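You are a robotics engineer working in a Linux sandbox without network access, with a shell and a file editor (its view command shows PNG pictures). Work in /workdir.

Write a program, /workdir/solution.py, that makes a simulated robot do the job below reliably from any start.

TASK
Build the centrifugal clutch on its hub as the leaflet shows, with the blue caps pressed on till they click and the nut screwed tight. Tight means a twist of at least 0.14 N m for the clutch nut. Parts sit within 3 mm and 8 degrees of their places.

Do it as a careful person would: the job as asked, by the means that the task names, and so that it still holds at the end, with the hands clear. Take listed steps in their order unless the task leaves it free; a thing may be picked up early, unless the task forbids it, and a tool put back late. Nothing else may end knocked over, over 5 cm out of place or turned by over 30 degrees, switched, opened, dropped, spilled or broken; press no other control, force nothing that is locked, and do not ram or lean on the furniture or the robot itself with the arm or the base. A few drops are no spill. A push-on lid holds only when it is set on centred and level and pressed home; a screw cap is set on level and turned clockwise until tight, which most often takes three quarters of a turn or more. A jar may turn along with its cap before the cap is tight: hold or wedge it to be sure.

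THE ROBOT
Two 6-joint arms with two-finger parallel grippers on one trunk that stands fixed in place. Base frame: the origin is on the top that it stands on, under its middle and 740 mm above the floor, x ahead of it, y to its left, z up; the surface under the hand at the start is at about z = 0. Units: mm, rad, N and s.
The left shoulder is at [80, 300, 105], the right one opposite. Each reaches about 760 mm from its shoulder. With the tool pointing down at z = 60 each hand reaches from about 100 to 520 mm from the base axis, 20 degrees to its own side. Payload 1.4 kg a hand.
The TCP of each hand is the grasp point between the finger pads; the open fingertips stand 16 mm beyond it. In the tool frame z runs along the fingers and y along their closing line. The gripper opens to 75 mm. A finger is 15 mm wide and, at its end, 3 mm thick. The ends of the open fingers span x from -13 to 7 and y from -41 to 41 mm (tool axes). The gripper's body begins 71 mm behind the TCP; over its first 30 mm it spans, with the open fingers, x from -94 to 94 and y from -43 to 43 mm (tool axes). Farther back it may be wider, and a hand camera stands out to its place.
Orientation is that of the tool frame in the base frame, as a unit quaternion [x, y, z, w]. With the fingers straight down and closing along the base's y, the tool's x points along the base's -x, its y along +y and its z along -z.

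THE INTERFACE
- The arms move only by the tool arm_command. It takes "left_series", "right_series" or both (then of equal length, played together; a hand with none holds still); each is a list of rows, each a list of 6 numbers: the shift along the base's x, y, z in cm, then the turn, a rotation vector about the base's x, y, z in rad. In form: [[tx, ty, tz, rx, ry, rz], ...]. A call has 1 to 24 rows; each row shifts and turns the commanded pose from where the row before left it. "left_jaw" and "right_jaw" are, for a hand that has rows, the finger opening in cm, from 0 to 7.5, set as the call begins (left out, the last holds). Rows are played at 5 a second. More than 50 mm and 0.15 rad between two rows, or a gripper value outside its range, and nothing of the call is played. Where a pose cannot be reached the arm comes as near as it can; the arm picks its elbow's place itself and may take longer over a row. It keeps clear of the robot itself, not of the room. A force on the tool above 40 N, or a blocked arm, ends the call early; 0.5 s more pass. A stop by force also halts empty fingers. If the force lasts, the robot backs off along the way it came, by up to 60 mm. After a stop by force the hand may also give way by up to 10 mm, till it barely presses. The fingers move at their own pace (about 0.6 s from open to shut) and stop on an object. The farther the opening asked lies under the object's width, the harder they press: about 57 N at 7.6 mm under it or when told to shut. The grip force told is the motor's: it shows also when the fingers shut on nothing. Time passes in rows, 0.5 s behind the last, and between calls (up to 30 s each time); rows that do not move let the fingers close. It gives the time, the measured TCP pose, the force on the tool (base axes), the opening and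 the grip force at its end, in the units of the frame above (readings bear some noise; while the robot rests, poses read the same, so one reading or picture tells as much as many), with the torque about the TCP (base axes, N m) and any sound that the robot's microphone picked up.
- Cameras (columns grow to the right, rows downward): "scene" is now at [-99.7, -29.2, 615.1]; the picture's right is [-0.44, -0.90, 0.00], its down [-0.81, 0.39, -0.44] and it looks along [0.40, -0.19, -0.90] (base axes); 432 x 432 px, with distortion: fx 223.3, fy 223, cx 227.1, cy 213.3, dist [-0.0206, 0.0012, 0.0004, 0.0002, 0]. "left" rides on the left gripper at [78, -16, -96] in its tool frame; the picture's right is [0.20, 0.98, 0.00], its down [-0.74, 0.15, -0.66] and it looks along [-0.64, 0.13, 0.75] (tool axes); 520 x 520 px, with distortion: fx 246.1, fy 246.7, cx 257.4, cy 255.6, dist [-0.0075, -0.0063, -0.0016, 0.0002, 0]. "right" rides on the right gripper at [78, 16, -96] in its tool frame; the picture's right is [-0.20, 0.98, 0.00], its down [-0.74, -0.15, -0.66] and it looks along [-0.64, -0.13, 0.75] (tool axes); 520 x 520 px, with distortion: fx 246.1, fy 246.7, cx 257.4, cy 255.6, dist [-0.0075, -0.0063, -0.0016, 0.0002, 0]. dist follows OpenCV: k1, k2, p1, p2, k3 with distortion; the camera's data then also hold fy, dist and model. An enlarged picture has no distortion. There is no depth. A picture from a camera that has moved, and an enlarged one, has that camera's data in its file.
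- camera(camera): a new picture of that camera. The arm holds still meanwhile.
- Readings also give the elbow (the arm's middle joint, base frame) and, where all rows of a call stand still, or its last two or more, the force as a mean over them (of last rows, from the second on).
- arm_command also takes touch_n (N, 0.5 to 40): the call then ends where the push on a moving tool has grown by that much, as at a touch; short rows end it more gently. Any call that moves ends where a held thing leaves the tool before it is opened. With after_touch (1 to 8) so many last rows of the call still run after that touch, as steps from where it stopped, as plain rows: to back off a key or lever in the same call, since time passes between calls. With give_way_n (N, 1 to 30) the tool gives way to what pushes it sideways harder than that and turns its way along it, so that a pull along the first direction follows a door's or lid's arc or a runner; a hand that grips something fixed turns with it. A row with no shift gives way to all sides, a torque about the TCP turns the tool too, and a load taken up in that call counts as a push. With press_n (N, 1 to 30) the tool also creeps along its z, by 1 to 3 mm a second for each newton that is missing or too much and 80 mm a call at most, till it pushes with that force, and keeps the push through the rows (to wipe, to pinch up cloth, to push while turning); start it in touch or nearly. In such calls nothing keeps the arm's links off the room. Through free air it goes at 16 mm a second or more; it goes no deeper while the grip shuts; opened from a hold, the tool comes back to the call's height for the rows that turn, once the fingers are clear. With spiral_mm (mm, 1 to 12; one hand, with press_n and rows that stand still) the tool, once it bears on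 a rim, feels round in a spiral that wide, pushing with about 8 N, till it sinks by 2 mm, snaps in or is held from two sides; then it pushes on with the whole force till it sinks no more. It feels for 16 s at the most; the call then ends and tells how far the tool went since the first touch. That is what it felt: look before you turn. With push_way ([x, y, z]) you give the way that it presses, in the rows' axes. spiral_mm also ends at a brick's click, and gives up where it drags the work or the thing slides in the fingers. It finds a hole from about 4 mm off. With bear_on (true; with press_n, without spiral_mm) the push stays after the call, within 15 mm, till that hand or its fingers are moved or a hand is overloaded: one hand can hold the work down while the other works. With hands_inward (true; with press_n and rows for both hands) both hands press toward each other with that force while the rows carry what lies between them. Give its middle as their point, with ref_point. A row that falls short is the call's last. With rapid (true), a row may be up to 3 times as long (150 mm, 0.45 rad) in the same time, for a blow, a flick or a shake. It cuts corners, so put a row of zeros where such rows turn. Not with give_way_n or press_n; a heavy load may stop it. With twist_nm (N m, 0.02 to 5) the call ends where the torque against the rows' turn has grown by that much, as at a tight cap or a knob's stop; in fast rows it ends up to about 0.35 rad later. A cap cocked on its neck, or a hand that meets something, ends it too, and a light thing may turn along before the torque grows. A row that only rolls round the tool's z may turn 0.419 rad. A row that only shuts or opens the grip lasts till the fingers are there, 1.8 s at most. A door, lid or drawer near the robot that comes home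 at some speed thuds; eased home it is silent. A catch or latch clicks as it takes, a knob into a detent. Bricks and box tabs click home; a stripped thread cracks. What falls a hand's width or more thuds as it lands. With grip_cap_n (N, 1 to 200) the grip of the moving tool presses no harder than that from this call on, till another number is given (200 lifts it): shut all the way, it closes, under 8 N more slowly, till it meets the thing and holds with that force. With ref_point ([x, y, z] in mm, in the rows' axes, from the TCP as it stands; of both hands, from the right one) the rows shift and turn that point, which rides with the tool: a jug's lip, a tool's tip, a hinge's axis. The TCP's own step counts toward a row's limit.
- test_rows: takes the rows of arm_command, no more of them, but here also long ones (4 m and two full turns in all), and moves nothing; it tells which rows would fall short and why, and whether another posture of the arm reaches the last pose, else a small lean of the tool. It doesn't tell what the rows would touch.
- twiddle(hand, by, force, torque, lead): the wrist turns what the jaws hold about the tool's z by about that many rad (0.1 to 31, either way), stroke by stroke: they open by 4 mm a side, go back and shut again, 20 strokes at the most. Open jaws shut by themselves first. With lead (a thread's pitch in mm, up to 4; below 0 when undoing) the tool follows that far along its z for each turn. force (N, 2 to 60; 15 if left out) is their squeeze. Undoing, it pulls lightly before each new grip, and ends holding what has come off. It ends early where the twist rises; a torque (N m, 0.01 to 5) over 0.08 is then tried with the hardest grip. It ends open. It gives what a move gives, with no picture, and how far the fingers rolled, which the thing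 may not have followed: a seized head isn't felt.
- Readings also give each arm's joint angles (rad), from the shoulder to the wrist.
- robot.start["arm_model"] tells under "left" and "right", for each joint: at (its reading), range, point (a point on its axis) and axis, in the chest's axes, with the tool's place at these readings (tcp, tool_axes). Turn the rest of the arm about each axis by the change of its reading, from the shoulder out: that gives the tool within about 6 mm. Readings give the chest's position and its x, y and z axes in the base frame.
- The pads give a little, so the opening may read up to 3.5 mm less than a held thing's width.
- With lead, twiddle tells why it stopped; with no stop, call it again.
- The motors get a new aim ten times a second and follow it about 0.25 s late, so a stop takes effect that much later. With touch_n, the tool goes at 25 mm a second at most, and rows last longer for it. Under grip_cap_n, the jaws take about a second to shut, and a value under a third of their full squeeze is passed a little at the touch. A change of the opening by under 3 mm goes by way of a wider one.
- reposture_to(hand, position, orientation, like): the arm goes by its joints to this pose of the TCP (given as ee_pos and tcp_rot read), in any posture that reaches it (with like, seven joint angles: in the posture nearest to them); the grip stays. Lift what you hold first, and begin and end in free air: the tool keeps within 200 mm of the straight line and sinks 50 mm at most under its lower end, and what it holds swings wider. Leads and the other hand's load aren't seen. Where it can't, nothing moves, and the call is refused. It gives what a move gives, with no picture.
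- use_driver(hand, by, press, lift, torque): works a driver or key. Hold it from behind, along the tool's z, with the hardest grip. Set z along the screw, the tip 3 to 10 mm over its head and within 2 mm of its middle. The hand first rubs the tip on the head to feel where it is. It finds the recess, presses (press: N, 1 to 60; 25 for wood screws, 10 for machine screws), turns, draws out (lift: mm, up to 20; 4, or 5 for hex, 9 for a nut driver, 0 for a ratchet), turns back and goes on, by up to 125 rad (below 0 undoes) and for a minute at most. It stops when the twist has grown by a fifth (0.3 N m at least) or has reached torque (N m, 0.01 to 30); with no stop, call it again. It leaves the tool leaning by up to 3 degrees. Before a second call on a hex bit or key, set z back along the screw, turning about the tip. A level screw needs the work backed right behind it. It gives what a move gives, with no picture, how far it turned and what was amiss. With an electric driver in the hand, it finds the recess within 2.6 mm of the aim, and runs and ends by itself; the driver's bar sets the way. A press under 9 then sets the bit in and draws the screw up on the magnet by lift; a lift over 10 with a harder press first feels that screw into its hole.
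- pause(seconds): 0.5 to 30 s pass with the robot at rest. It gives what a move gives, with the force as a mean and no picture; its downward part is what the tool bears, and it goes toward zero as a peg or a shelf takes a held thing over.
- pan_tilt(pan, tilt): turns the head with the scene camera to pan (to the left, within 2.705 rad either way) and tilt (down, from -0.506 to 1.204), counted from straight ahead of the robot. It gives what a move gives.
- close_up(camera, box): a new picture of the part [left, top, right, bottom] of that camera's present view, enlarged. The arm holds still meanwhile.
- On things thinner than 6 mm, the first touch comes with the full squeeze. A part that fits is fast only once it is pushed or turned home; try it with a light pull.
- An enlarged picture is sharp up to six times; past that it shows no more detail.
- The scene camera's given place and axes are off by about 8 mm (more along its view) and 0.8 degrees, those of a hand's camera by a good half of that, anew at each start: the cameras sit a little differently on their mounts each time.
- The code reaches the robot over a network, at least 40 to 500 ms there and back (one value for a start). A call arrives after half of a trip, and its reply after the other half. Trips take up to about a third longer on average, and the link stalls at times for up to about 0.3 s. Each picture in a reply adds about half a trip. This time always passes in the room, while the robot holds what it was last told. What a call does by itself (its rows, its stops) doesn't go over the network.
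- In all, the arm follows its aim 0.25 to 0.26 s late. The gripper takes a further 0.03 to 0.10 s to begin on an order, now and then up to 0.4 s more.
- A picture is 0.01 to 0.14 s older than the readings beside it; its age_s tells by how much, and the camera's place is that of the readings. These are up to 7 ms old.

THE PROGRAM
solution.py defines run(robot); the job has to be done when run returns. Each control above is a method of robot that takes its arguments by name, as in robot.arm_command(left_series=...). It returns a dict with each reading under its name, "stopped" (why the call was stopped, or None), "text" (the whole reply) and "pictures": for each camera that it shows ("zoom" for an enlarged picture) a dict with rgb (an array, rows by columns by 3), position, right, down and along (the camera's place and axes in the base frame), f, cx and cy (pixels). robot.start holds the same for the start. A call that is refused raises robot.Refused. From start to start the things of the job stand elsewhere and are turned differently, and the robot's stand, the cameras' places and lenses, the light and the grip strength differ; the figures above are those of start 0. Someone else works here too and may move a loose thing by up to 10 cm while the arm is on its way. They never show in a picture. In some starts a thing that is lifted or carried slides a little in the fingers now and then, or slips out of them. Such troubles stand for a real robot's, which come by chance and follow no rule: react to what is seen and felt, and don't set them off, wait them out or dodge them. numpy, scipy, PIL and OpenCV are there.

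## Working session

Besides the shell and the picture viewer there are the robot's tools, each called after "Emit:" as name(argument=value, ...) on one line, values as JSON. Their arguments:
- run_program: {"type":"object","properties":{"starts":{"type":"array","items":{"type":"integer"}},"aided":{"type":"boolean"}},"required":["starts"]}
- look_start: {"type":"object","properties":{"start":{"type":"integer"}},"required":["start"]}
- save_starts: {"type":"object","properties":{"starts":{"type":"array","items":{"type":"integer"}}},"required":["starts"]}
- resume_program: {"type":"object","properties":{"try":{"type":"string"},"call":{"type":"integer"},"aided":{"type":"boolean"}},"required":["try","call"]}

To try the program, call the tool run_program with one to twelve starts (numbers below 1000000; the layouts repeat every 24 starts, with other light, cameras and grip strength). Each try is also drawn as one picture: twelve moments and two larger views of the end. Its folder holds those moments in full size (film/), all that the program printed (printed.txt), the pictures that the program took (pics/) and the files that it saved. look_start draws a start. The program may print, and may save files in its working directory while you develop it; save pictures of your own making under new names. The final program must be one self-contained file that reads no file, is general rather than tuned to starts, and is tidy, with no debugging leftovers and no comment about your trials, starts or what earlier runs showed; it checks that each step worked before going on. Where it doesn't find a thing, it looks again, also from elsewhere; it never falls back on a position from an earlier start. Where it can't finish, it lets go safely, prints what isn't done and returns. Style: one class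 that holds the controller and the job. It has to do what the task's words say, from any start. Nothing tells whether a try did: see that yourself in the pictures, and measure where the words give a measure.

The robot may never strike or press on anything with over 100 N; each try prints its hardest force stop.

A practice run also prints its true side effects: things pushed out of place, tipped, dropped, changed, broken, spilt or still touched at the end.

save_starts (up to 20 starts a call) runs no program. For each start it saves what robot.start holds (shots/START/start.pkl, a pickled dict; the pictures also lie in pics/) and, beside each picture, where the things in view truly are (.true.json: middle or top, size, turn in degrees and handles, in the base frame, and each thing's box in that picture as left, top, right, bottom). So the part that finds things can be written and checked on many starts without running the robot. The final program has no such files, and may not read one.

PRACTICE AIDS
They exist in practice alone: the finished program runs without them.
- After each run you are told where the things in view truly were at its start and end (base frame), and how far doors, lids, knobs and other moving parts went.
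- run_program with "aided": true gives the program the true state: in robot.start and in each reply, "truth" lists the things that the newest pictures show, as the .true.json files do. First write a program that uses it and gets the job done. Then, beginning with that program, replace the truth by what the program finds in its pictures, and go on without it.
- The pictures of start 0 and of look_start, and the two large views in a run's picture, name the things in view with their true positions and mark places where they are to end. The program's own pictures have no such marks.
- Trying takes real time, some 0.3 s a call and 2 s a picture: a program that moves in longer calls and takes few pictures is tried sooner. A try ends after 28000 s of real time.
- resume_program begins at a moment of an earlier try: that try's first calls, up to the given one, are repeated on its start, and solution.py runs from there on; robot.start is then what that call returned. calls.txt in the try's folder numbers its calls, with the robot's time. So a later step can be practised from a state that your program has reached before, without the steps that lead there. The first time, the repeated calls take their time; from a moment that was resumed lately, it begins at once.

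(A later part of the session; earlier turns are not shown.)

```bash
cd /workdir && cat src/b_models.py
```

```text
# ---------------------------------------------------------------- the clutch
# Every part has its origin in the middle of its foot and its axis along z.

PIN_CIRCLE = 37.7
DISC_TOP, LONG_PIN_TOP, SHORT_PIN_TOP, SHAFT_TOP = 39.1, 65.9, 52.9, 103.9

# The jig: the hub's red base, the peg board beside it with its two rails, and what sticks out of them.
BASE_YAW = -44 * DEG
BASE, BOARD, RAILS = (0, 0, 72, 72, 8), (-12.6, 236.5, 87.6, 105.5, 8.6), (-12, 161, 18, 9, 16)
STUDS = [*[(x, y, 5.5, 12) for x in (-61.4, 61.4) for y in (-61.4, 61.4)],
         *[(x, y, 3.6, 10.5) for x in (-92.7, 68.7) for y in (137.8, 335)],
         *[(x, y, radius, 16) for x, radius in ((-11.5, 2.3), (-70.3, 3.3)) for y in (211.3, 261.7, 312)]]


def sleeve(radius, height, chamfer, face, foot, bore, closed=False):
    """A short tube, chamfered to this radius at its top face, and by so much at its foot."""
    rims = [rim(radius, foot), rim(radius, height - chamfer), rim(face, height), rim(bore, 0)]
    rims += [rim(face, 0)] * (foot > 0.5) + [rim(bore, height)] * (not closed)
    return join(tube(radius, 0, height - chamfer), tube(radius, height - chamfer, height, top_radius=face), *rims)


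def spindle_shape():
    pieces = [tube(49.85, 33.7, DISC_TOP), rim(49.85, DISC_TOP), rim(49.85, 33.7), rim(14.2, 41.3),
              tube(7.5, 41.3, 87), tube(5, 89, 102.4), rim(4.35, SHAFT_TOP)]
    for k in range(6):
        at = polar(PIN_CIRCLE, 60 * k * DEG)
        radius, tip, top = (2.5, 1.77, SHORT_PIN_TOP) if k % 2 else (3.5, 2.47, LONG_PIN_TOP)
        pieces += [tube(radius, DISC_TOP, top - 1.5, at), rim(tip, top, at)]
    return join(*pieces)


def slab(x, y, length, width, top):
    """A rectangle on the bench, given in the axes of the hub's base by its middle and half sides."""
    corners = [[x + i * length, y + j * width, 0] for i, j in ((1, 1), (-1, 1), (-1, -1), (1, -1))]
    return prism(apply(spin(BASE_YAW), corners)[:, :2], 0.7, top, 3)


def shoe_shape():
    """Its origin is the hub's axis, and its pivot hole lies on the x axis."""
    body, lining = np.linspace(-13.7, 89.8, 15) * DEG, np.linspace(12.2, 89.3, 13) * DEG
    return join(prism(np.r_[polar(49.16, body), polar(24.3, body[::-1])], 0, 15.4),
                prism(np.r_[polar(51.64, lining), polar(48, lining[::-1])], 0, 14.9),
                rim(6.6, 15.4, polar(PIN_CIRCLE, 0)), rim(6.6, 15.4, polar(PIN_CIRCLE, 60 * DEG)))


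def plate_shape():
    holes = [rim(4.16, 1.7, polar(PIN_CIRCLE, 120 * k * DEG)) for k in range(3)]
    return join(tube(47.08, 0, 1.7, bore=22.1), rim(47.08, 1.7), tube(24.3, 1.7, 10.3, bore=22.1),
                rim(24.3, 10.3), rim(22.1, 10.3), rim(22.1, 0.4), *holes)


def drum_shape():
    teeth = (np.arange(48) // 4 * 30 + np.tile([-11, -2, 2, 11], 12)) * DEG
    sprocket = prism(polar(np.tile([17.95, 22.9, 22.9, 17.95], 12), teeth), 41.5, 45.5, 2.5)
    sprocket.edges = sprocket.edges[sprocket.edges[:, 2] > 45.4]
    return join(tube(55.6, 0, 31.6), rim(55.3, 0), rim(55, 32.4), sprocket,
                tube(14.55, 33, 47.6), rim(14.55, 47.6), rim(11.85, 47.6))


def turns_of(count):
    return np.array([spin(2 * np.pi * k / count) for k in range(count)])


def kind(form, radius, height, turns, grain, width, tip, grips, force, foot=(0, 0), sag=0):
    """A kind of part. It looks the same in so many turns about its axis and is searched for with
    that grain. The fingers close on that width with that force, their tips so high above its
    foot; each grip gives the place between them and the direction of the hand's camera. The arm
    may sag by so much under its weight."""
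    centre = np.r_[foot, height / 2]
    return Record(form=form, radius=radius, height=height, turns=turns_of(turns), grain=grain, width=width,
                  force=force, sag=sag, foot=np.r_[foot, 0], middle=centre, span=norm(form.edges[:, :3] - centre).max(),
                  grips=[shift(0, 0, tip) @ grip for grip in grips])


ROUND, CENTRED = 36, [np.eye(4)]
BUSH = sleeve(6.0, 16.15, 1.0, 5.19, 0.7, 4.33)
DAMPER = sleeve(6.02, 13.55, 0.85, 4.93, 1.1, 2.83)
CAP = sleeve(6.64, 10.03, 1.1, 5.66, 0, 4.45, closed=True)
WASHER = sleeve(13.97, 2.94, 0.55, 13.56, 0.2, 6.0)
BEARING = join(tube(11.43, 0, 48.1), *[rim(r, z) for r in (11.52, 8.3) for z in (0, 48.1)],
               *[rim(11.4, z) for z in (4.2, 21.9, 26.2, 43.9)])
NUT = join(prism(polar(11.07, 60 * np.arange(6) * DEG), 0, 15, 1), rim(5.25, 15), rim(5.25, 0))
SHOE_GRIPS = [spin(a * DEG) @ shift(36.9, 0, up) @ spin(b * DEG)
              for a, up in ((26, 0), (38, 0), (50, 0), (38, 3)) for b in (90, -90)]
KINDS = {
    "bush": kind(BUSH, 6, 16, ROUND, 0.4, 12, 5.5, CENTRED, 35),
    "damper": kind(DAMPER, 6, 13.6, ROUND, 0.4, 12, 4.5, CENTRED, 20),
    "shoe": kind(shoe_shape(), 14, 15.4, 1, 1.2, 29.5, 7, SHOE_GRIPS, 50, polar(34, 38 * DEG)),
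    "plate": kind(plate_shape(), 47, 10.3, 3, 1.5, 48.6, 4, [spin(a * DEG) for a in range(0, 120, 15)], 45),
    "cap": kind(CAP, 6.6, 10, ROUND, 0.4, 13.2, 3.5, CENTRED, 35),
    "bearing": kind(BEARING, 11.4, 48, ROUND, 0.8, 22.8, 26, CENTRED, 35),
    "drum": kind(drum_shape(), 55.5, 47.5, 12, 1.5, 44.5, 36.5, [spin(15 * DEG)], 55, sag=18),
    "washer": kind(WASHER, 14, 2.9, ROUND, 0.6, 28, 0.2, CENTRED, 30),
    "nut": kind(NUT, 11, 15, 6, 0.6, 19, 5, CENTRED, 45),
}
SPINDLE = spindle_shape()
HUB = join(SPINDLE, slab(*BASE))
JIG = join(HUB, slab(*BOARD))
LEAFLET = join(line([140, -210, 265], [0, -210, 3], 4), line([0, -210, 3], [0, 210, 3], 4),
               line([0, 210, 3], [140, 210, 265], 4))

# The leaflet's steps: each part's seats on the hub, the heights at which its foot meets a pin or
# a shoulder on the way down, and how far above its seat the fingers have to stop.
ON_PINS = turns_of(3)
STEPS = {name: Record(seats=seats, entries=entries, short=short) for name, seats, entries, short in [
    ("bush", ON_PINS @ shift(PIN_CIRCLE, 0, DISC_TOP), [LONG_PIN_TOP], 0),
    ("damper", ON_PINS @ spin(60 * DEG) @ shift(PIN_CIRCLE, 0, DISC_TOP), [SHORT_PIN_TOP], 0),
    ("shoe", ON_PINS @ shift(0, 0, DISC_TOP), [55.1], 8.5),
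    ("plate", [shift(0, 0, 55.1)], [LONG_PIN_TOP], 0),
    ("cap", ON_PINS @ shift(PIN_CIRCLE, 0, 57.5), [LONG_PIN_TOP], 3),
    ("bearing", [shift(0, 0, 41.3)], [SHAFT_TOP, 89], 0),
    ("drum", [shift(0, 0, 41.3)], [89.4, 58], 0),
    ("washer", [shift(0, 0, 89.3)], [SHAFT_TOP], 4),
    ("nut", [shift(0, 0, 92.4)], [SHAFT_TOP], 9),
]}
PITCH = 1.5
TIGHT = 0.3  # N m: twice what the nut needs, as the torque is only reckoned from the motors

# One finger in the tool frame, with y counted from its pad: the tip and the wider root.
FINGER_TIP = np.array([[4.72, 0, 15.75], [4.72, 2.84, 15.75], [-6.9, 0, 15.75], [-6.9, 2.84, 15.75],
                       [4.67, 0, -14], [4.67, 8.26, -14], [-30.3, 0, -14], [-30.3, 7, -14]])
FINGER_ROOT = np.r_[FINGER_TIP[4:], [[6.5, 0, -62], [6.5, 21, -62], [-68, 0, -62], [-68, 19, -62]]]
PALM = np.array([[x, y, z] for x in (-90, 8) for y in (-46, 46) for z in (-62, -100)])
BETWEEN_TIPS = np.array([-1.1, 0, 15.75])
DEEPER = shift(0, 0, 2.5)  # the fingertips reach past the middle of what is round between them
GAZE = np.array([-0.37, 0, 0.93])  # a direction in which the hand's camera sees past the fingers


def both_fingers(corners, opening):
    corners = corners + Y * opening / 2
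    return [corners, corners * [1, -1, 1]]


def leaning(lean, place=(0, 0, 0)):
    """The tool's pose with its fingertips at a place, pointing down but for a lean about their closing line."""
    return pose(rot(Y * lean) @ rot(X * np.pi), place) @ shift(*-BETWEEN_TIPS)


def upright_grasps(part, leans):
    """The ways to take a standing part: the tool's poses in its frame as it is taken and put, the
    width between the pads, and what speaks against each. A pad bridges a shoe's hollow side, the
    more so as it leans, and there the middle between its slanting edges has to lie on the grip."""
    sort = KINDS[part.name]
    for grip, lean in product(sort.grips, np.array(leans) * DEG):
        in_hollow = (sort.height - grip[2, 3]) * (part.name == "shoe")
        grasp, bridged = grip @ leaning(lean, in_hollow * (0.4 - 1.15 * lean) * X), in_hollow * max(-lean, 0)
        cost = 3 * lean ** 2 + 0.1 * bridged ** 2 + 0.5 * (grip - sort.grips[0])[2, 3]
        yield Record(taking=sort.turns @ grasp, putting=grasp, width=sort.width + bridged, cost=cost)


def righting_grasps(part):
    """The same for a tipped part. The hand takes it leaning one way and sets it down leaning the
    other, near enough to upright for it to fall on its foot; one on its head comes to lie."""
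    sort, turns = KINDS[part.name], turns_of(ROUND)
    tall = sort.height > 30
    if part.name != "cap":
        turns = np.r_[turns, pose(rot(X * np.pi), Z * sort.height) @ turns]
    level = turns[np.abs((part.pose @ turns)[:, 2, 1]) < 0.1]
    for first, second, way in product((26, 32, 38), np.array([33, 38]) + 8 * tall, (DEG, -DEG)):
        taking, putting = (leaning((tipping(part.pose) - lean) * way, sort.middle + 14 * tall * Z) @ DEEPER
                           for lean in (first, 90 - second))
        cost = (76 + 8 * tall - first - second) ** 2 / 60
        yield Record(taking=level @ taking, putting=putting, width=sort.width, cost=cost)


def end_grasps(part):
    """The same for a lying part that is carried by its two ends to where it can be righted."""
    sort = KINDS[part.name]
    for way in (1, -1):
        grasp = pose(rot(X * way * np.pi / 2), sort.middle) @ leaning(0) @ DEEPER
        yield Record(taking=sort.turns @ grasp, putting=grasp, width=sort.height, cost=1)


def hand_balls(opening):
    """The hand with its camera as balls (x, y, z, radius), with more to spare away from the tips."""
    points = []
    for hull, levels in ((FINGER_TIP, (0, 0.3, 0.65)), (FINGER_ROOT, (0, 0.25, 0.5, 0.75, 1))):
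        for level in levels:
            a, b, c, d = hull[:4] + level * (hull[4:] - hull[:4])
            points += [a, c, *np.linspace(b, d, 3 + int(norm(d - b) / 14))]
    points = np.vstack([*both_fingers(np.array(points), opening), PALM])
    bulges = [[85, 0, -104, 36], [40, 0, -120, 16], [-44, 0, -135, 40], [-44, 0, -175, 55]]
    heels = [[x, side * (opening / 2 + 9), z, 11] for side in (-1, 1) for x, z in ((-84, -61), (-64, -51))]
    return np.r_[np.c_[points, 0.03 * norm(points - BETWEEN_TIPS)], bulges, heels]


# ---------------------------------------------------------------- room to move
# A block is an upright box with rounded corners: x, y, top, corner radius, half length, half width, yaw.

def block(at, top, radius, half=(0, 0), yaw=0):
    return [*at[:2], top, radius, *half, yaw]


def middle(part):
    return apply(part.pose, KINDS[part.name].middle)


def lowest(part):
    return apply(part.pose, KINDS[part.name].form.edges[:, :3])[:, 2].min()


def highest(part):
    return apply(part.pose, KINDS[part.name].form.edges[:, :3])[:, 2].max()


def tipping(T):
    """0 for a part that stands, 90 for one that lies and 180 for one on its head."""
    return 90 * round(angle_between(T[:3, 2], Z) / (90 * DEG))


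def upright(part):
    return not tipping(part.pose)


def solid_blocks(form, T):
    return [block(top, top[2], solid.radius) for solid in form.solids for top in apply(T, [[*solid.at, solid.z1]])]


def part_blocks(part):
    sort = KINDS[part.name]
    if part.name == "shoe":
        cores = np.c_[polar(38, np.linspace(0, 76, 5) * DEG), np.full(5, sort.height / 2)]
    elif part.pose[2, 2] < 0.99:
        cores = np.outer([0.2, 0.5, 0.8], Z * sort.height)
    else:
        return solid_blocks(sort.form, part.pose)
    return [block(core, highest(part), sort.radius) for core in apply(part.pose, cores)]


def gaps(points, blocks):
    """The distance of each point from the nearest block, negative inside one."""
    least = np.full(points.shape[:-1], 999.0)
    low, high = points.reshape(-1, 3).min(0), points.reshape(-1, 3).max(0)
    for x, y, top, radius, length, width, yaw in blocks:
        core = [x, y, min(top, high[2])]
        if norm(np.clip(core, low, high) - core) > radius + length + width + 40:
            continue
        dx, dy = points[..., 0] - x, points[..., 1] - y
        if length:
            u = np.abs(dx * np.cos(yaw) + dy * np.sin(yaw)) - length
            v = np.abs(dy * np.cos(yaw) - dx * np.sin(yaw)) - width
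            beside = np.maximum(u, v) - radius
        else:
            beside = np.hypot(dx, dy) - radius
        least = np.minimum(least, np.maximum(beside, points[..., 2] - top))
    return least


def riding(poses, balls):
    """For each tool pose, the middles of the balls that ride on the tool."""
    return balls[:, :3] @ np.swapaxes(poses[..., :3, :3], -1, -2) + poses[..., None, :3, 3]


def clearance(poses, balls, blocks):
    return (gaps(np.float32(riding(poses, balls)), blocks) - balls[:, 3]).min(-1)


def crowding(room):
    """A cost that fades with room and has no end below -1."""
    return np.where(room > -1, 4 * np.exp(-np.maximum(room, -1)), np.inf)


def cheapest(plans):
    return min(plans, key=lambda plan: plan.cost, default=Record(cost=np.inf))


def scenery_blocks(leaflet, hub):
    """The leaning leaflet as a flight of steps, whatever stands at the back of the bench, and the robot's feet."""
    back = block(apply(hub @ spin(BASE_YAW), 515 * X), 115, 0, (200, 900), heading(hub[:, 0]) + BASE_YAW)
    steps = [block(apply(leaflet, [150 + x, 0, 0]), 1.9 * x + 38, 0, (150, 210), heading(leaflet[:, 0]))
             for x in range(0, 140, 20)]
    feet = [each for foot in ARM_FEET.values() for each in (block(foot, 4, 0, (38, 102)), block(foot, 140, 40))]
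    return steps + feet + [back, block((-5, 0), 15, 62)]


def jig_blocks(hub):
    """The floors that parts may rest on, and the things that stick out of them."""
    base = hub @ spin(BASE_YAW)
    slabs = [block(apply(base, [x, y, 0]), top, 0, half, heading(base[:, 0]))
             for x, y, *half, top in (BASE, BOARD, RAILS)]
    studs = [block(apply(base, [x, y, 0]), top, radius) for x, y, radius, top in STUDS]
    return [block((0, 0), 0, 5000), *slabs[:2]], slabs[2:] + studs + solid_blocks(SPINDLE, hub @ shift(0, 0, 1))
```

```bash
cd /workdir && cat src/c_arm.py src/d_survey.py
```

```text
# ---------------------------------------------------------------- the arms
# Joint angles count about the axes below for both arms, from an arm stretched straight up.

ARM_FEET = {"left": np.array([60.0, 300, 105]), "right": np.array([60.0, -300, 105])}
JOINT_AXES = [np.pad(np.cross(np.eye(3), axis), (0, 1)) for axis in (Z, Y, Y, Y, X, Z)]  # as cross products
LINKS = np.array([[20, 0, 0], [0, 0, 264], [-60, 0, 245], [0, 0, 74], [0, 0, 0], [44, 0, 166.3]])
JOINT_RANGE = np.array([[-2.58, -1.535, 0.3, -1.535, -1.535, -2.059],
                        [2.58, 2.059, 3.054, 1.535, 1.535, 2.059]])
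REST = np.array([0, -0.6, 1.55, 0.4, 0, 0])
BACKLASH = 0.1 * DEG

# The mast and the arms' feet as capsules: start, run and radius.
BODY = [([26, 0, 0], 600 * Z - 261 * X, 6), ([-5, 0, 0], 13 * Z, 29),
        *[([x, y - 69, 25], 138 * Y, 16) for x, y, _ in ARM_FEET.values()],
        *[([x, y, 0], 97 * Z, 37) for x, y, _ in ARM_FEET.values()]]

# What makes an arm's readings differ from the truth: offsets of the six joints, and small steps
# of its foot, of its tool, and of its tool in the present posture alone. Usual values and spreads.
UNITS = np.r_[[DEG] * 6, [1, 1, 1, DEG, DEG, DEG] * 3]
USUAL_ERROR = UNITS * np.r_[0, 0.65, 0.2, 0, 0, 0, 0, 0, 0, 0, -1, 0, 1.3, 0, -0.8, 0, 0.15, -0.3, np.zeros(6)]
ERROR_SPREAD = UNITS * np.r_[1.2, 0.4, 0.5, 2.3, 1.5, 2.3, 10, 7, 2, 0.3, 0.3, 0.1,
                             0.5, 0.5, 0.5, 0.3, 0.3, 0.2, 0.9, 0.9, 0.9, 0.3, 0.3, 0.25]


def tool_at(foot, joints):
    """The tool's pose for a set of joint angles, or for many."""
    T = shift(*foot)
    for axis, link, angle in zip(JOINT_AXES, LINKS, np.moveaxis(joints, -1, 0)[..., None, None]):
        T = T @ (np.eye(4) + np.sin(angle) * axis + (1 - np.cos(angle)) * (axis @ axis)) @ shift(*link)
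    return T


def joints_for(foot, T):
    """The joint angles for a tool pose, or for many; out of range where it is out of reach."""
    R = T[..., :3, :3]
    wrist = T[..., :3, 3] - R @ LINKS[5] - foot
    turn = np.arctan2(wrist[..., 1], wrist[..., 0])
    cos, sin = np.cos(turn)[..., None], np.sin(turn)[..., None]
    outward, sideways = cos * R[..., 0, :] + sin * R[..., 1, :], cos * R[..., 1, :] - sin * R[..., 0, :]
    pitch = np.arctan2(outward[..., 2], R[..., 2, 2])
    pitch = wrap(pitch - 2) + 2
    out = norm(wrist[..., :2]) - LINKS[0, 0] - LINKS[3, 2] * np.sin(pitch)
    up = wrist[..., 2] - LINKS[3, 2] * np.cos(pitch)
    upper, fore = norm(LINKS[1:3])
    bend = np.arccos(np.clip((out ** 2 + up ** 2 - upper ** 2 - fore ** 2) / (2 * upper * fore), -1, 1))
    shoulder = np.arctan2(out, up) - np.arctan2(fore * np.sin(bend), upper + fore * np.cos(bend))
    elbow = bend - np.arctan2(LINKS[2, 0], LINKS[2, 2])
    return np.stack([turn, shoulder, elbow, pitch - shoulder - elbow,
                     -np.arcsin(np.clip(sideways[..., 2], -1, 1)),
                     np.arctan2(sideways[..., 0], sideways[..., 1])], -1)


def slack(joints):
    """How far each joint is from its nearer limit."""
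    return np.minimum(joints - JOINT_RANGE[0], JOINT_RANGE[1] - joints)


def body_gap(arm, joints, opening):
    """About how much nearer to its body the hand may come, for each set of joint readings.
    The robot keeps clear by the readings alone, so the hand's true place is checked as well."""
    joints = np.array([joints, joints_for(arm.foot, true_tool(arm, joints, arm.error))])
    balls = np.array([[91, -19 * np.sign(arm.foot[1]), -91, 36], [-45, 0, -176, 70]] +
                     [[x, side * y, z, radius] for side in (-1, 1) for x, y, z, radius in
                      ([-73, 25, -57, 52], [-8, 25, -57, 52], [-16, opening / 2, -20, 56], [0, opening / 2, 8, 44])])
    points, least = riding(tool_at(arm.foot, joints), balls), np.inf
    shoulder, elbow = (tool_at(arm.foot, joints[..., :count])[..., None, :3, 3] for count in (1, 2))
    for start, run, radius in [*BODY, (shoulder, elbow - shoulder, 20)]:
        along = np.clip(((points - start) * run).sum(-1) / norm(run) ** 2, 0, 1)[..., None]
        least = np.minimum(least, norm(points - start - along * run) - radius - balls[:, 3])
    slimmer = 13 * (balls[:, 2] > -30)  # the fingertips need less room than the robot leaves for them
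    return np.minimum(least[0], least[1] + slimmer).min(-1)


def true_tool(arm, joints, error):
    """Where the tool is when the joints are read at these angles."""
    joints = joints + error[:6] + [arm.play, 0, 0, 0, 0, 0]
    return shift(*arm.foot) @ nudge(error[6:12]) @ tool_at(np.zeros(3), joints) @ nudge(error[12:18] + error[18:])


def joints_to_reach(arm, T):
    """The joint readings at which the tool truly is at this pose, or at these poses."""
    foot, tool = shift(*arm.foot) @ nudge(arm.error[6:12]), nudge(arm.error[12:18] + arm.error[18:])
    return joints_for(np.zeros(3), inv(foot) @ T @ inv(tool)) - arm.error[:6]


def true_joints(arm, T):
    """Where the joints themselves then stand: a wrist that is read askew also hides a longer or shorter reach."""
    return joints_for(-180 * arm.error[3] * X, inv(shift(*arm.foot) @ nudge(arm.error[6:12])) @ T)


def raised(arm, T, height, spare=0.01):
    """The pose lifted to a height, and leaning outward till elbow and wrist have so much to spare."""
    place = np.r_[T[:2, 3], height]
    across = np.cross(unit((place - arm.foot) * [1, 1, 0]), Z)
    poses = np.array([pose(rot(across * lean * DEG) @ T[:3, :3], place) for lean in range(0, 60, 2)])
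    least = np.minimum(slack(joints_to_reach(arm, poses)), slack(true_joints(arm, poses)) + 0.02)
    return poses[np.minimum(least[:, 2:4].min(1), spare).argmax()]


def ladder(arm, T, heights, spare=0.01):
    """The joint readings for a pose as it is lifted to each of these heights."""
    return [joints_to_reach(arm, raised(arm, T, height, spare)) for height in heights]


def sweep(foot, start, end):
    """Tool poses, a row apart, on the even way between two sets of joint angles."""
    fine = tool_at(foot, np.linspace(start, end, 9))
    steps = np.array([step_of(inv(a) @ b) for a, b in zip(fine, fine[1:])])
    rows = int(8 * max(norm(steps[:, :3]).max() / 42, norm(steps[:, 3:]).max() / 0.135)) + 1
    return list(tool_at(foot, np.linspace(start, end, rows + 1)[1:]))


def rows_along(way):
    """The rows of a command that lead from each of these poses to the next."""
    return [np.r_[(b - a)[:3, 3] / 10, rotvec(b @ inv(a))].tolist() for a, b in zip(way, way[1:])]


# ---------------------------------------------------------------- finding things on the bench

# How a part may rest: tipped by so many degrees, and the turns in which that is searched for.
UPRIGHT, LYING = (0, [0]), (90, range(0, 180, 12))
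ATTITUDES = {
    "drum": [(0, range(0, 30, 10))],
    "plate": [(0, range(0, 120, 10))],
    "shoe": [(0, range(0, 360, 6))],
    "bearing": [UPRIGHT, (90, range(0, 180, 9))],
    "washer": [UPRIGHT, (22, range(0, 360, 45))],
    "nut": [(0, range(0, 60, 12)), LYING],
    "cap": [UPRIGHT, (180, [0]), (90, range(0, 360, 20))],
    "bush": [UPRIGHT, LYING],
    "damper": [UPRIGHT, LYING],
}

# A part's colour against the bench, as ranges of logarithms: lightness, red over blue, and green.
TINTS = {
    "drum": [(-1.2, -0.1), (-0.55, -0.25), (-0.05, 0.0)],
    "plate": [(-0.4, 0.7), (0.1, 0.5), (0.14, 0.23)],
    "shoe": [(-0.2, 0.6), (-0.42, -0.12), (-0.04, 0.04)],
    "bearing": [(-1.05, 0.4), (-0.38, 0.62), (-0.05, 0.16)],
    "washer": [(-0.2, 0.8), (-0.45, -0.12), (-0.03, 0.04)],
    "nut": [(-0.3, 0.6), (-0.4, -0.08), (-0.02, 0.04)],
    "cap": [(-0.5, 0.4), (-1.6, -1.0), (-0.1, 0.05)],
    "bush": [(-0.7, 0.3), (0.3, 1.0), (-0.15, 0.26)],
    "damper": [(-1.1, -0.5), (-0.5, -0.28), (-0.06, 0.02)],
}
FAINT, LIKELY, SURE, PLAIN = 0.4, 0.47, 0.6, 0.66  # grades of the merit with which a part is seen


def stitch(whole, tiles):
    """One sharp picture from close-ups, each evened out to the colours of the whole view."""
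    f, n = np.median([tile.f for tile in tiles]), len(whole.rgb)
    corners = np.vstack([([[0], [n - 1]] - tile.lens[:2, 2]) * f / tile.f for tile in tiles])
    low = np.floor(corners.min(0))
    size = tuple((np.ceil(corners.max(0)) - low).astype(int))
    ramp = np.minimum(np.minimum(np.arange(n), np.arange(n)[::-1]) + 0.1, 20)
    grid = np.dstack(np.meshgrid(np.arange(12, n, 24), np.arange(12, n, 24))) - 0.5
    total = 0
    for tile in tiles:
        rays = 500 * np.dstack([(grid - tile.lens[:2, 2]) / tile.f, np.ones(grid.shape[:2])])
        gain = np.median((sample(cv2.blur(whole.smooth, (3, 3)), project(whole, rays)) + 1) /
                         (sample(cv2.blur(tile.smooth, (24, 24)), grid) + 1), (0, 1))
        layers = np.dstack([tile.rgb * gain, np.ones((n, n))]) * np.outer(ramp, ramp)[..., None]
        placing = np.c_[np.eye(2), -tile.lens[:2, 2] - low * tile.f / f] * f / tile.f
        total += cv2.warpAffine(np.float32(layers), placing, size)
    right, down, along, position = whole.pose[:3].T
    view = make_view(dict(rgb=np.uint8(np.clip(total[..., :3] / np.maximum(total[..., 3:], 1e-6), 0, 255)),
                          f=f, cx=-low[0], cy=-low[1], right=right, down=down, along=along, position=position))
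    view.masked = cv2.dilate(np.uint8(total[..., 3] == 0), np.ones((9, 9)))
    return view


def red_middle(view):
    """About where the hub's red base lies, or None. The red on the leaflet is farther off."""
    hue, strength, light = cv2.split(cv2.cvtColor(view.rgb, cv2.COLOR_RGB2HSV))
    rows, columns = np.nonzero(((hue > 168) | (hue < 3)) & (strength > 110) & (light > 60))
    points = on_plane(view, np.c_[columns, rows], BASE[4])[:, :2] if len(rows) else np.zeros((0, 2))
    points = points[(points[:, 0] > 100) & (points[:, 0] < 480) & (np.abs(points[:, 1]) < 520)]
    if len(points) < 150:
        return None
    centre = points[norm(points - np.median(points, 0)).argmin()]
    for _ in range(4):
        centre = np.array(cv2.minAreaRect(np.float32(points[norm(points - centre) < 115]))[0])
    return np.r_[centre, 0]


def find_jig(view, near):
    """The jig's pose before the camera: first its square base, then which side has the board, then all of it."""
    def search_for(form, T, turns, depths, radius):
        guesses = [shift(*unit(T[:3, 3]) * depth) @ T @ spin(turn * DEG) for depth in depths for turn in turns]
        return locate(view, form, guesses, radius, 1.5, [6, 6, 6, 0.015, 0.015, 0.03], keep=6)

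    level = inv(view.pose) @ shift(*near)
    base = search_for(slab(*BASE), level, range(0, 90, 3), [0], 30).pose
    level = pose(level @ spin(heading((inv(level) @ base)[:, 0])), base[:3, 3])
    sides = [side + turn for side in range(0, 360, 90) for turn in (-1, 0, 1)]
    found = search_for(JIG, level, sides, (-20, -10, 0, 10, 20), 15)
    return search_for(JIG, found.pose, (-0.5, 0, 0.5), (-8, 0, 8), 12)


def find_leaflet(view, hub):
    """The pose of the leaflet's lower edge. It stands behind the hub."""
    behind = hub @ spin(BASE_YAW) @ shift(205, 0, 0)
    guesses = [inv(view.pose) @ behind @ shift(x, y, 0) @ spin(turn * DEG)
               for x in (-25, 0, 25) for y in range(-90, 91, 30) for turn in (-2, 0, 2)]
    found = locate(view, LEAFLET, guesses, 18, 2, [9, 9, 0.5, 0.003, 0.003, 0.03])
    return on_bench(view.pose @ found.pose) if found.score > 0.55 else behind


def on_bench(T):
    return shift(*T[:2, 3], 0) @ spin(heading(T[:, 0]))


def floor_at(floors, point):
    return max(floor[2] for floor in floors if gaps(point * [[1, 1, 0]] - Z, [floor])[0] < 0)


def grounded(view, name, T, floors):
    """The part at pose T, slid along the line of sight till it rests on the highest floor that it meets."""
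    part = Record(name=name, pose=T)
    ray = middle(part) - view.pose[:3, 3]
    for height in sorted({floor[2] for floor in floors}, reverse=True):
        part.pose = shift(*ray * (height - lowest(part)) / ray[2]) @ part.pose
        if floor_at(floors, middle(part)) >= height:
            break
    return part


def silhouette(view, part):
    corners = project(view, apply(inv(view.pose) @ part.pose, KINDS[part.name].form.edges[:, :3]))
    return cv2.fillConvexPoly(np.zeros_like(view.masked), cv2.convexHull(np.int32(corners)), 1)


def tint_error(name, colours, bench):
    """How far colours lie outside the range of a kind of part, in units of what light may change.
    Where metal glares white, its colour tells nothing."""
    mix = np.array([[1 / 3, 1, -0.5], [1 / 3, 0, 1], [1 / 3, -1, -0.5]])
    tint = np.log((colours + 3.0) / (bench + 3.0)) @ mix
    glare = 0 if name in ("drum", "damper", "cap") else np.clip((colours.min(-1) - 170.0) / 60, 0, 0.8)
    return norm((tint - np.clip(tint, *np.transpose(TINTS[name]))) / [0.4, 0.2, 0.08]) * (1 - glare)


def contrast(colours, ground, plain):
    """From 0 to 1, how plainly colours differ from a ground; a mere shadow counts for little."""
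    change = np.log((colours + 20.0) / (ground + 20.0))
    return np.clip(norm(change - 0.6 * change.mean(-1, keepdims=True)) / plain - 0.4, 0, 1)


def likely_spots(view, name, bench):
    """The pixels where something of a part's size and colour stands out, the plainest first."""
    sort = KINDS[name]
    scale = 4 * view.pose[2, 3] / view.f / max(sort.radius, sort.span / 2)
    small = cv2.resize(view.rgb, None, fx=scale, fy=scale, interpolation=cv2.INTER_AREA)
    plain = np.minimum(contrast(small, cv2.medianBlur(small, 31), 0.16), contrast(small, bench, 0.16))
    if name == "bearing":  # on the whole it has the bench's colour, but its needles make stripes
        stripes = contrast(np.float32(view.rgb), cv2.blur(view.smooth, (9, 9)), 0.12)
        plain = np.maximum(plain, 1.5 * cv2.resize(stripes, plain.shape[::-1], interpolation=cv2.INTER_AREA))
    likeness = plain * np.exp(-3 * tint_error(name, small, bench) ** 2)
    blobs = cv2.GaussianBlur(likeness, (0, 0), 2) - 0.8 * cv2.GaussianBlur(likeness, (0, 0), 5)
    for _ in range(400):
        spot = cv2.minMaxLoc(blobs)[3]
        cv2.circle(blobs, spot, 6, -1, -1)
        yield (np.array(spot) + 0.5) / scale


def match_part(view, name, pixel, floors, built, bench, keep=2):
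    """The attitudes and places in which a part may explain the picture round a pixel, with their merits.
    A large part is known by its shape even where its colour is off."""
    sort, camera, large = KINDS[name], inv(view.pose), KINDS[name].span > 30
    others = [(form, camera @ T) for form, T in built]
    for lean, turns in ATTITUDES[name]:
        tipped = pose(rot(X * lean * DEG)) @ shift(*-sort.middle)
        spot = middle(grounded(view, name, shift(*on_plane(view, pixel, 0)[0]) @ tipped, floors))
        near = crop(view, pixel, (2.2 * sort.span + 4) * view.f / apply(camera, spot)[2])
        guesses = [camera @ shift(*spot) @ spin(turn * DEG) @ tipped for turn in turns]
        give = 0.1 if name == "washer" else 0.04 if large else 0.01
        spread = [3, 3, 3, give, 0.2 if lean == 90 else give, 0.2 if len(sort.turns) < ROUND and not lean else 1e-3]
        for T in search(near, sort.form, guesses, sort.span, 1.5 * sort.grain, others, keep):
            T = camera @ grounded(view, name, view.pose @ T, floors).pose
            ray = np.r_[unit(inv(T)[:3, 3]), 0, 0, 0]
            leeway = np.diag(np.square(spread)) - 8 * np.outer(ray, ray)
            found = fit(near, sort.form, T, leeway, max(3, 3 * sort.grain * view.f / T[2, 3]), others)
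            if large and 0.3 < found.score < 0.75:
                nearby = [found.pose @ spin(turn * DEG) for turn in range(-8, 9, 2)]
                found = locate(near, sort.form, nearby, 6, 0.7, leeway, others)
            if found.score > 0.35:
                part = grounded(view, name, view.pose @ found.pose, floors)
                inside = silhouette(near, part)
                colour = np.array(cv2.mean(near.rgb, cv2.erode(inside, np.ones((3, 3))))[:3])
                around = cv2.dilate(inside, np.ones((11, 11))) - cv2.dilate(inside, np.ones((5, 5)))
                outlined = cv2.mean(contrast(near.smooth, colour, 0.08), around)[0]
                part.merit = found.score * min(found.shown / 0.7, 1) * min(outlined / 0.9, 1)
                part.merit *= max(np.exp(-tint_error(name, colour, bench) ** 2), 0.85 * large)
                note(None, part, found, outlined, tint_error(name, colour, bench), colour, bench)
                yield part


def find_parts(view, wanted, area, floors, built, bench):
    """What looks like the wanted parts in an area. Large ones come first and cover their place."""
    parts = []
    for name in sorted(wanted, key=lambda name: -KINDS[name].span):
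        spots = (pixel for pixel in likely_spots(view, name, bench)
                 if in_picture(view, pixel) and norm(area - on_plane(view, pixel, 0)).min() < 15)
        for pixel in islice(spots, 20 + len(area) // 12):
            for part in apart(match_part(view, name, pixel, floors, built, bench)):
                parts.append(part)
                if part.merit > PLAIN:
                    view.masked |= silhouette(view, part)
            if sum(part.name == name and part.merit > PLAIN for part in parts) >= wanted[name]:
                break
    return apart(parts)


def in_sight(view, points, blocks):
    """Which of these points a view shows with room round them."""
    rays = points + (view.pose[:3, 3] - points) * np.linspace(0, 1, 30)[:, None, None]
    free = (gaps(rays, blocks) > 0.2 * rays[..., 2]) | (rays[..., 2] < 20)
    return in_picture(view, project(view, apply(inv(view.pose), points)), view.f / 30) & free.all(0)


def apart(parts):
    """The parts by falling merit, without those that would share their place with a better one."""
    kept = []
    for part in sorted(parts, key=lambda part: -part.merit):
        if part.merit > FAINT and not any(overlap(part, other) or overlap(other, part) for other in kept):
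            kept.append(part)
    return kept


def overlap(part, other):
    return gaps(middle(part)[None], part_blocks(other))[0] < 2


def work_area(hub, scenery):
    """Points, 20 mm apart, of the free bench round the hub that an arm can reach."""
    points = apply(hub @ spin(BASE_YAW), np.mgrid[-332:310:20, -540:541:20, 0:1].reshape(3, -1).T)
    stretch = np.min([norm(points[:, :2] - foot[:2]) for foot in ARM_FEET.values()], 0)
    return points[(norm(points - hub[:3, 3]) < 560) & (stretch < 740) & (gaps(points, scenery) > 5)]
```

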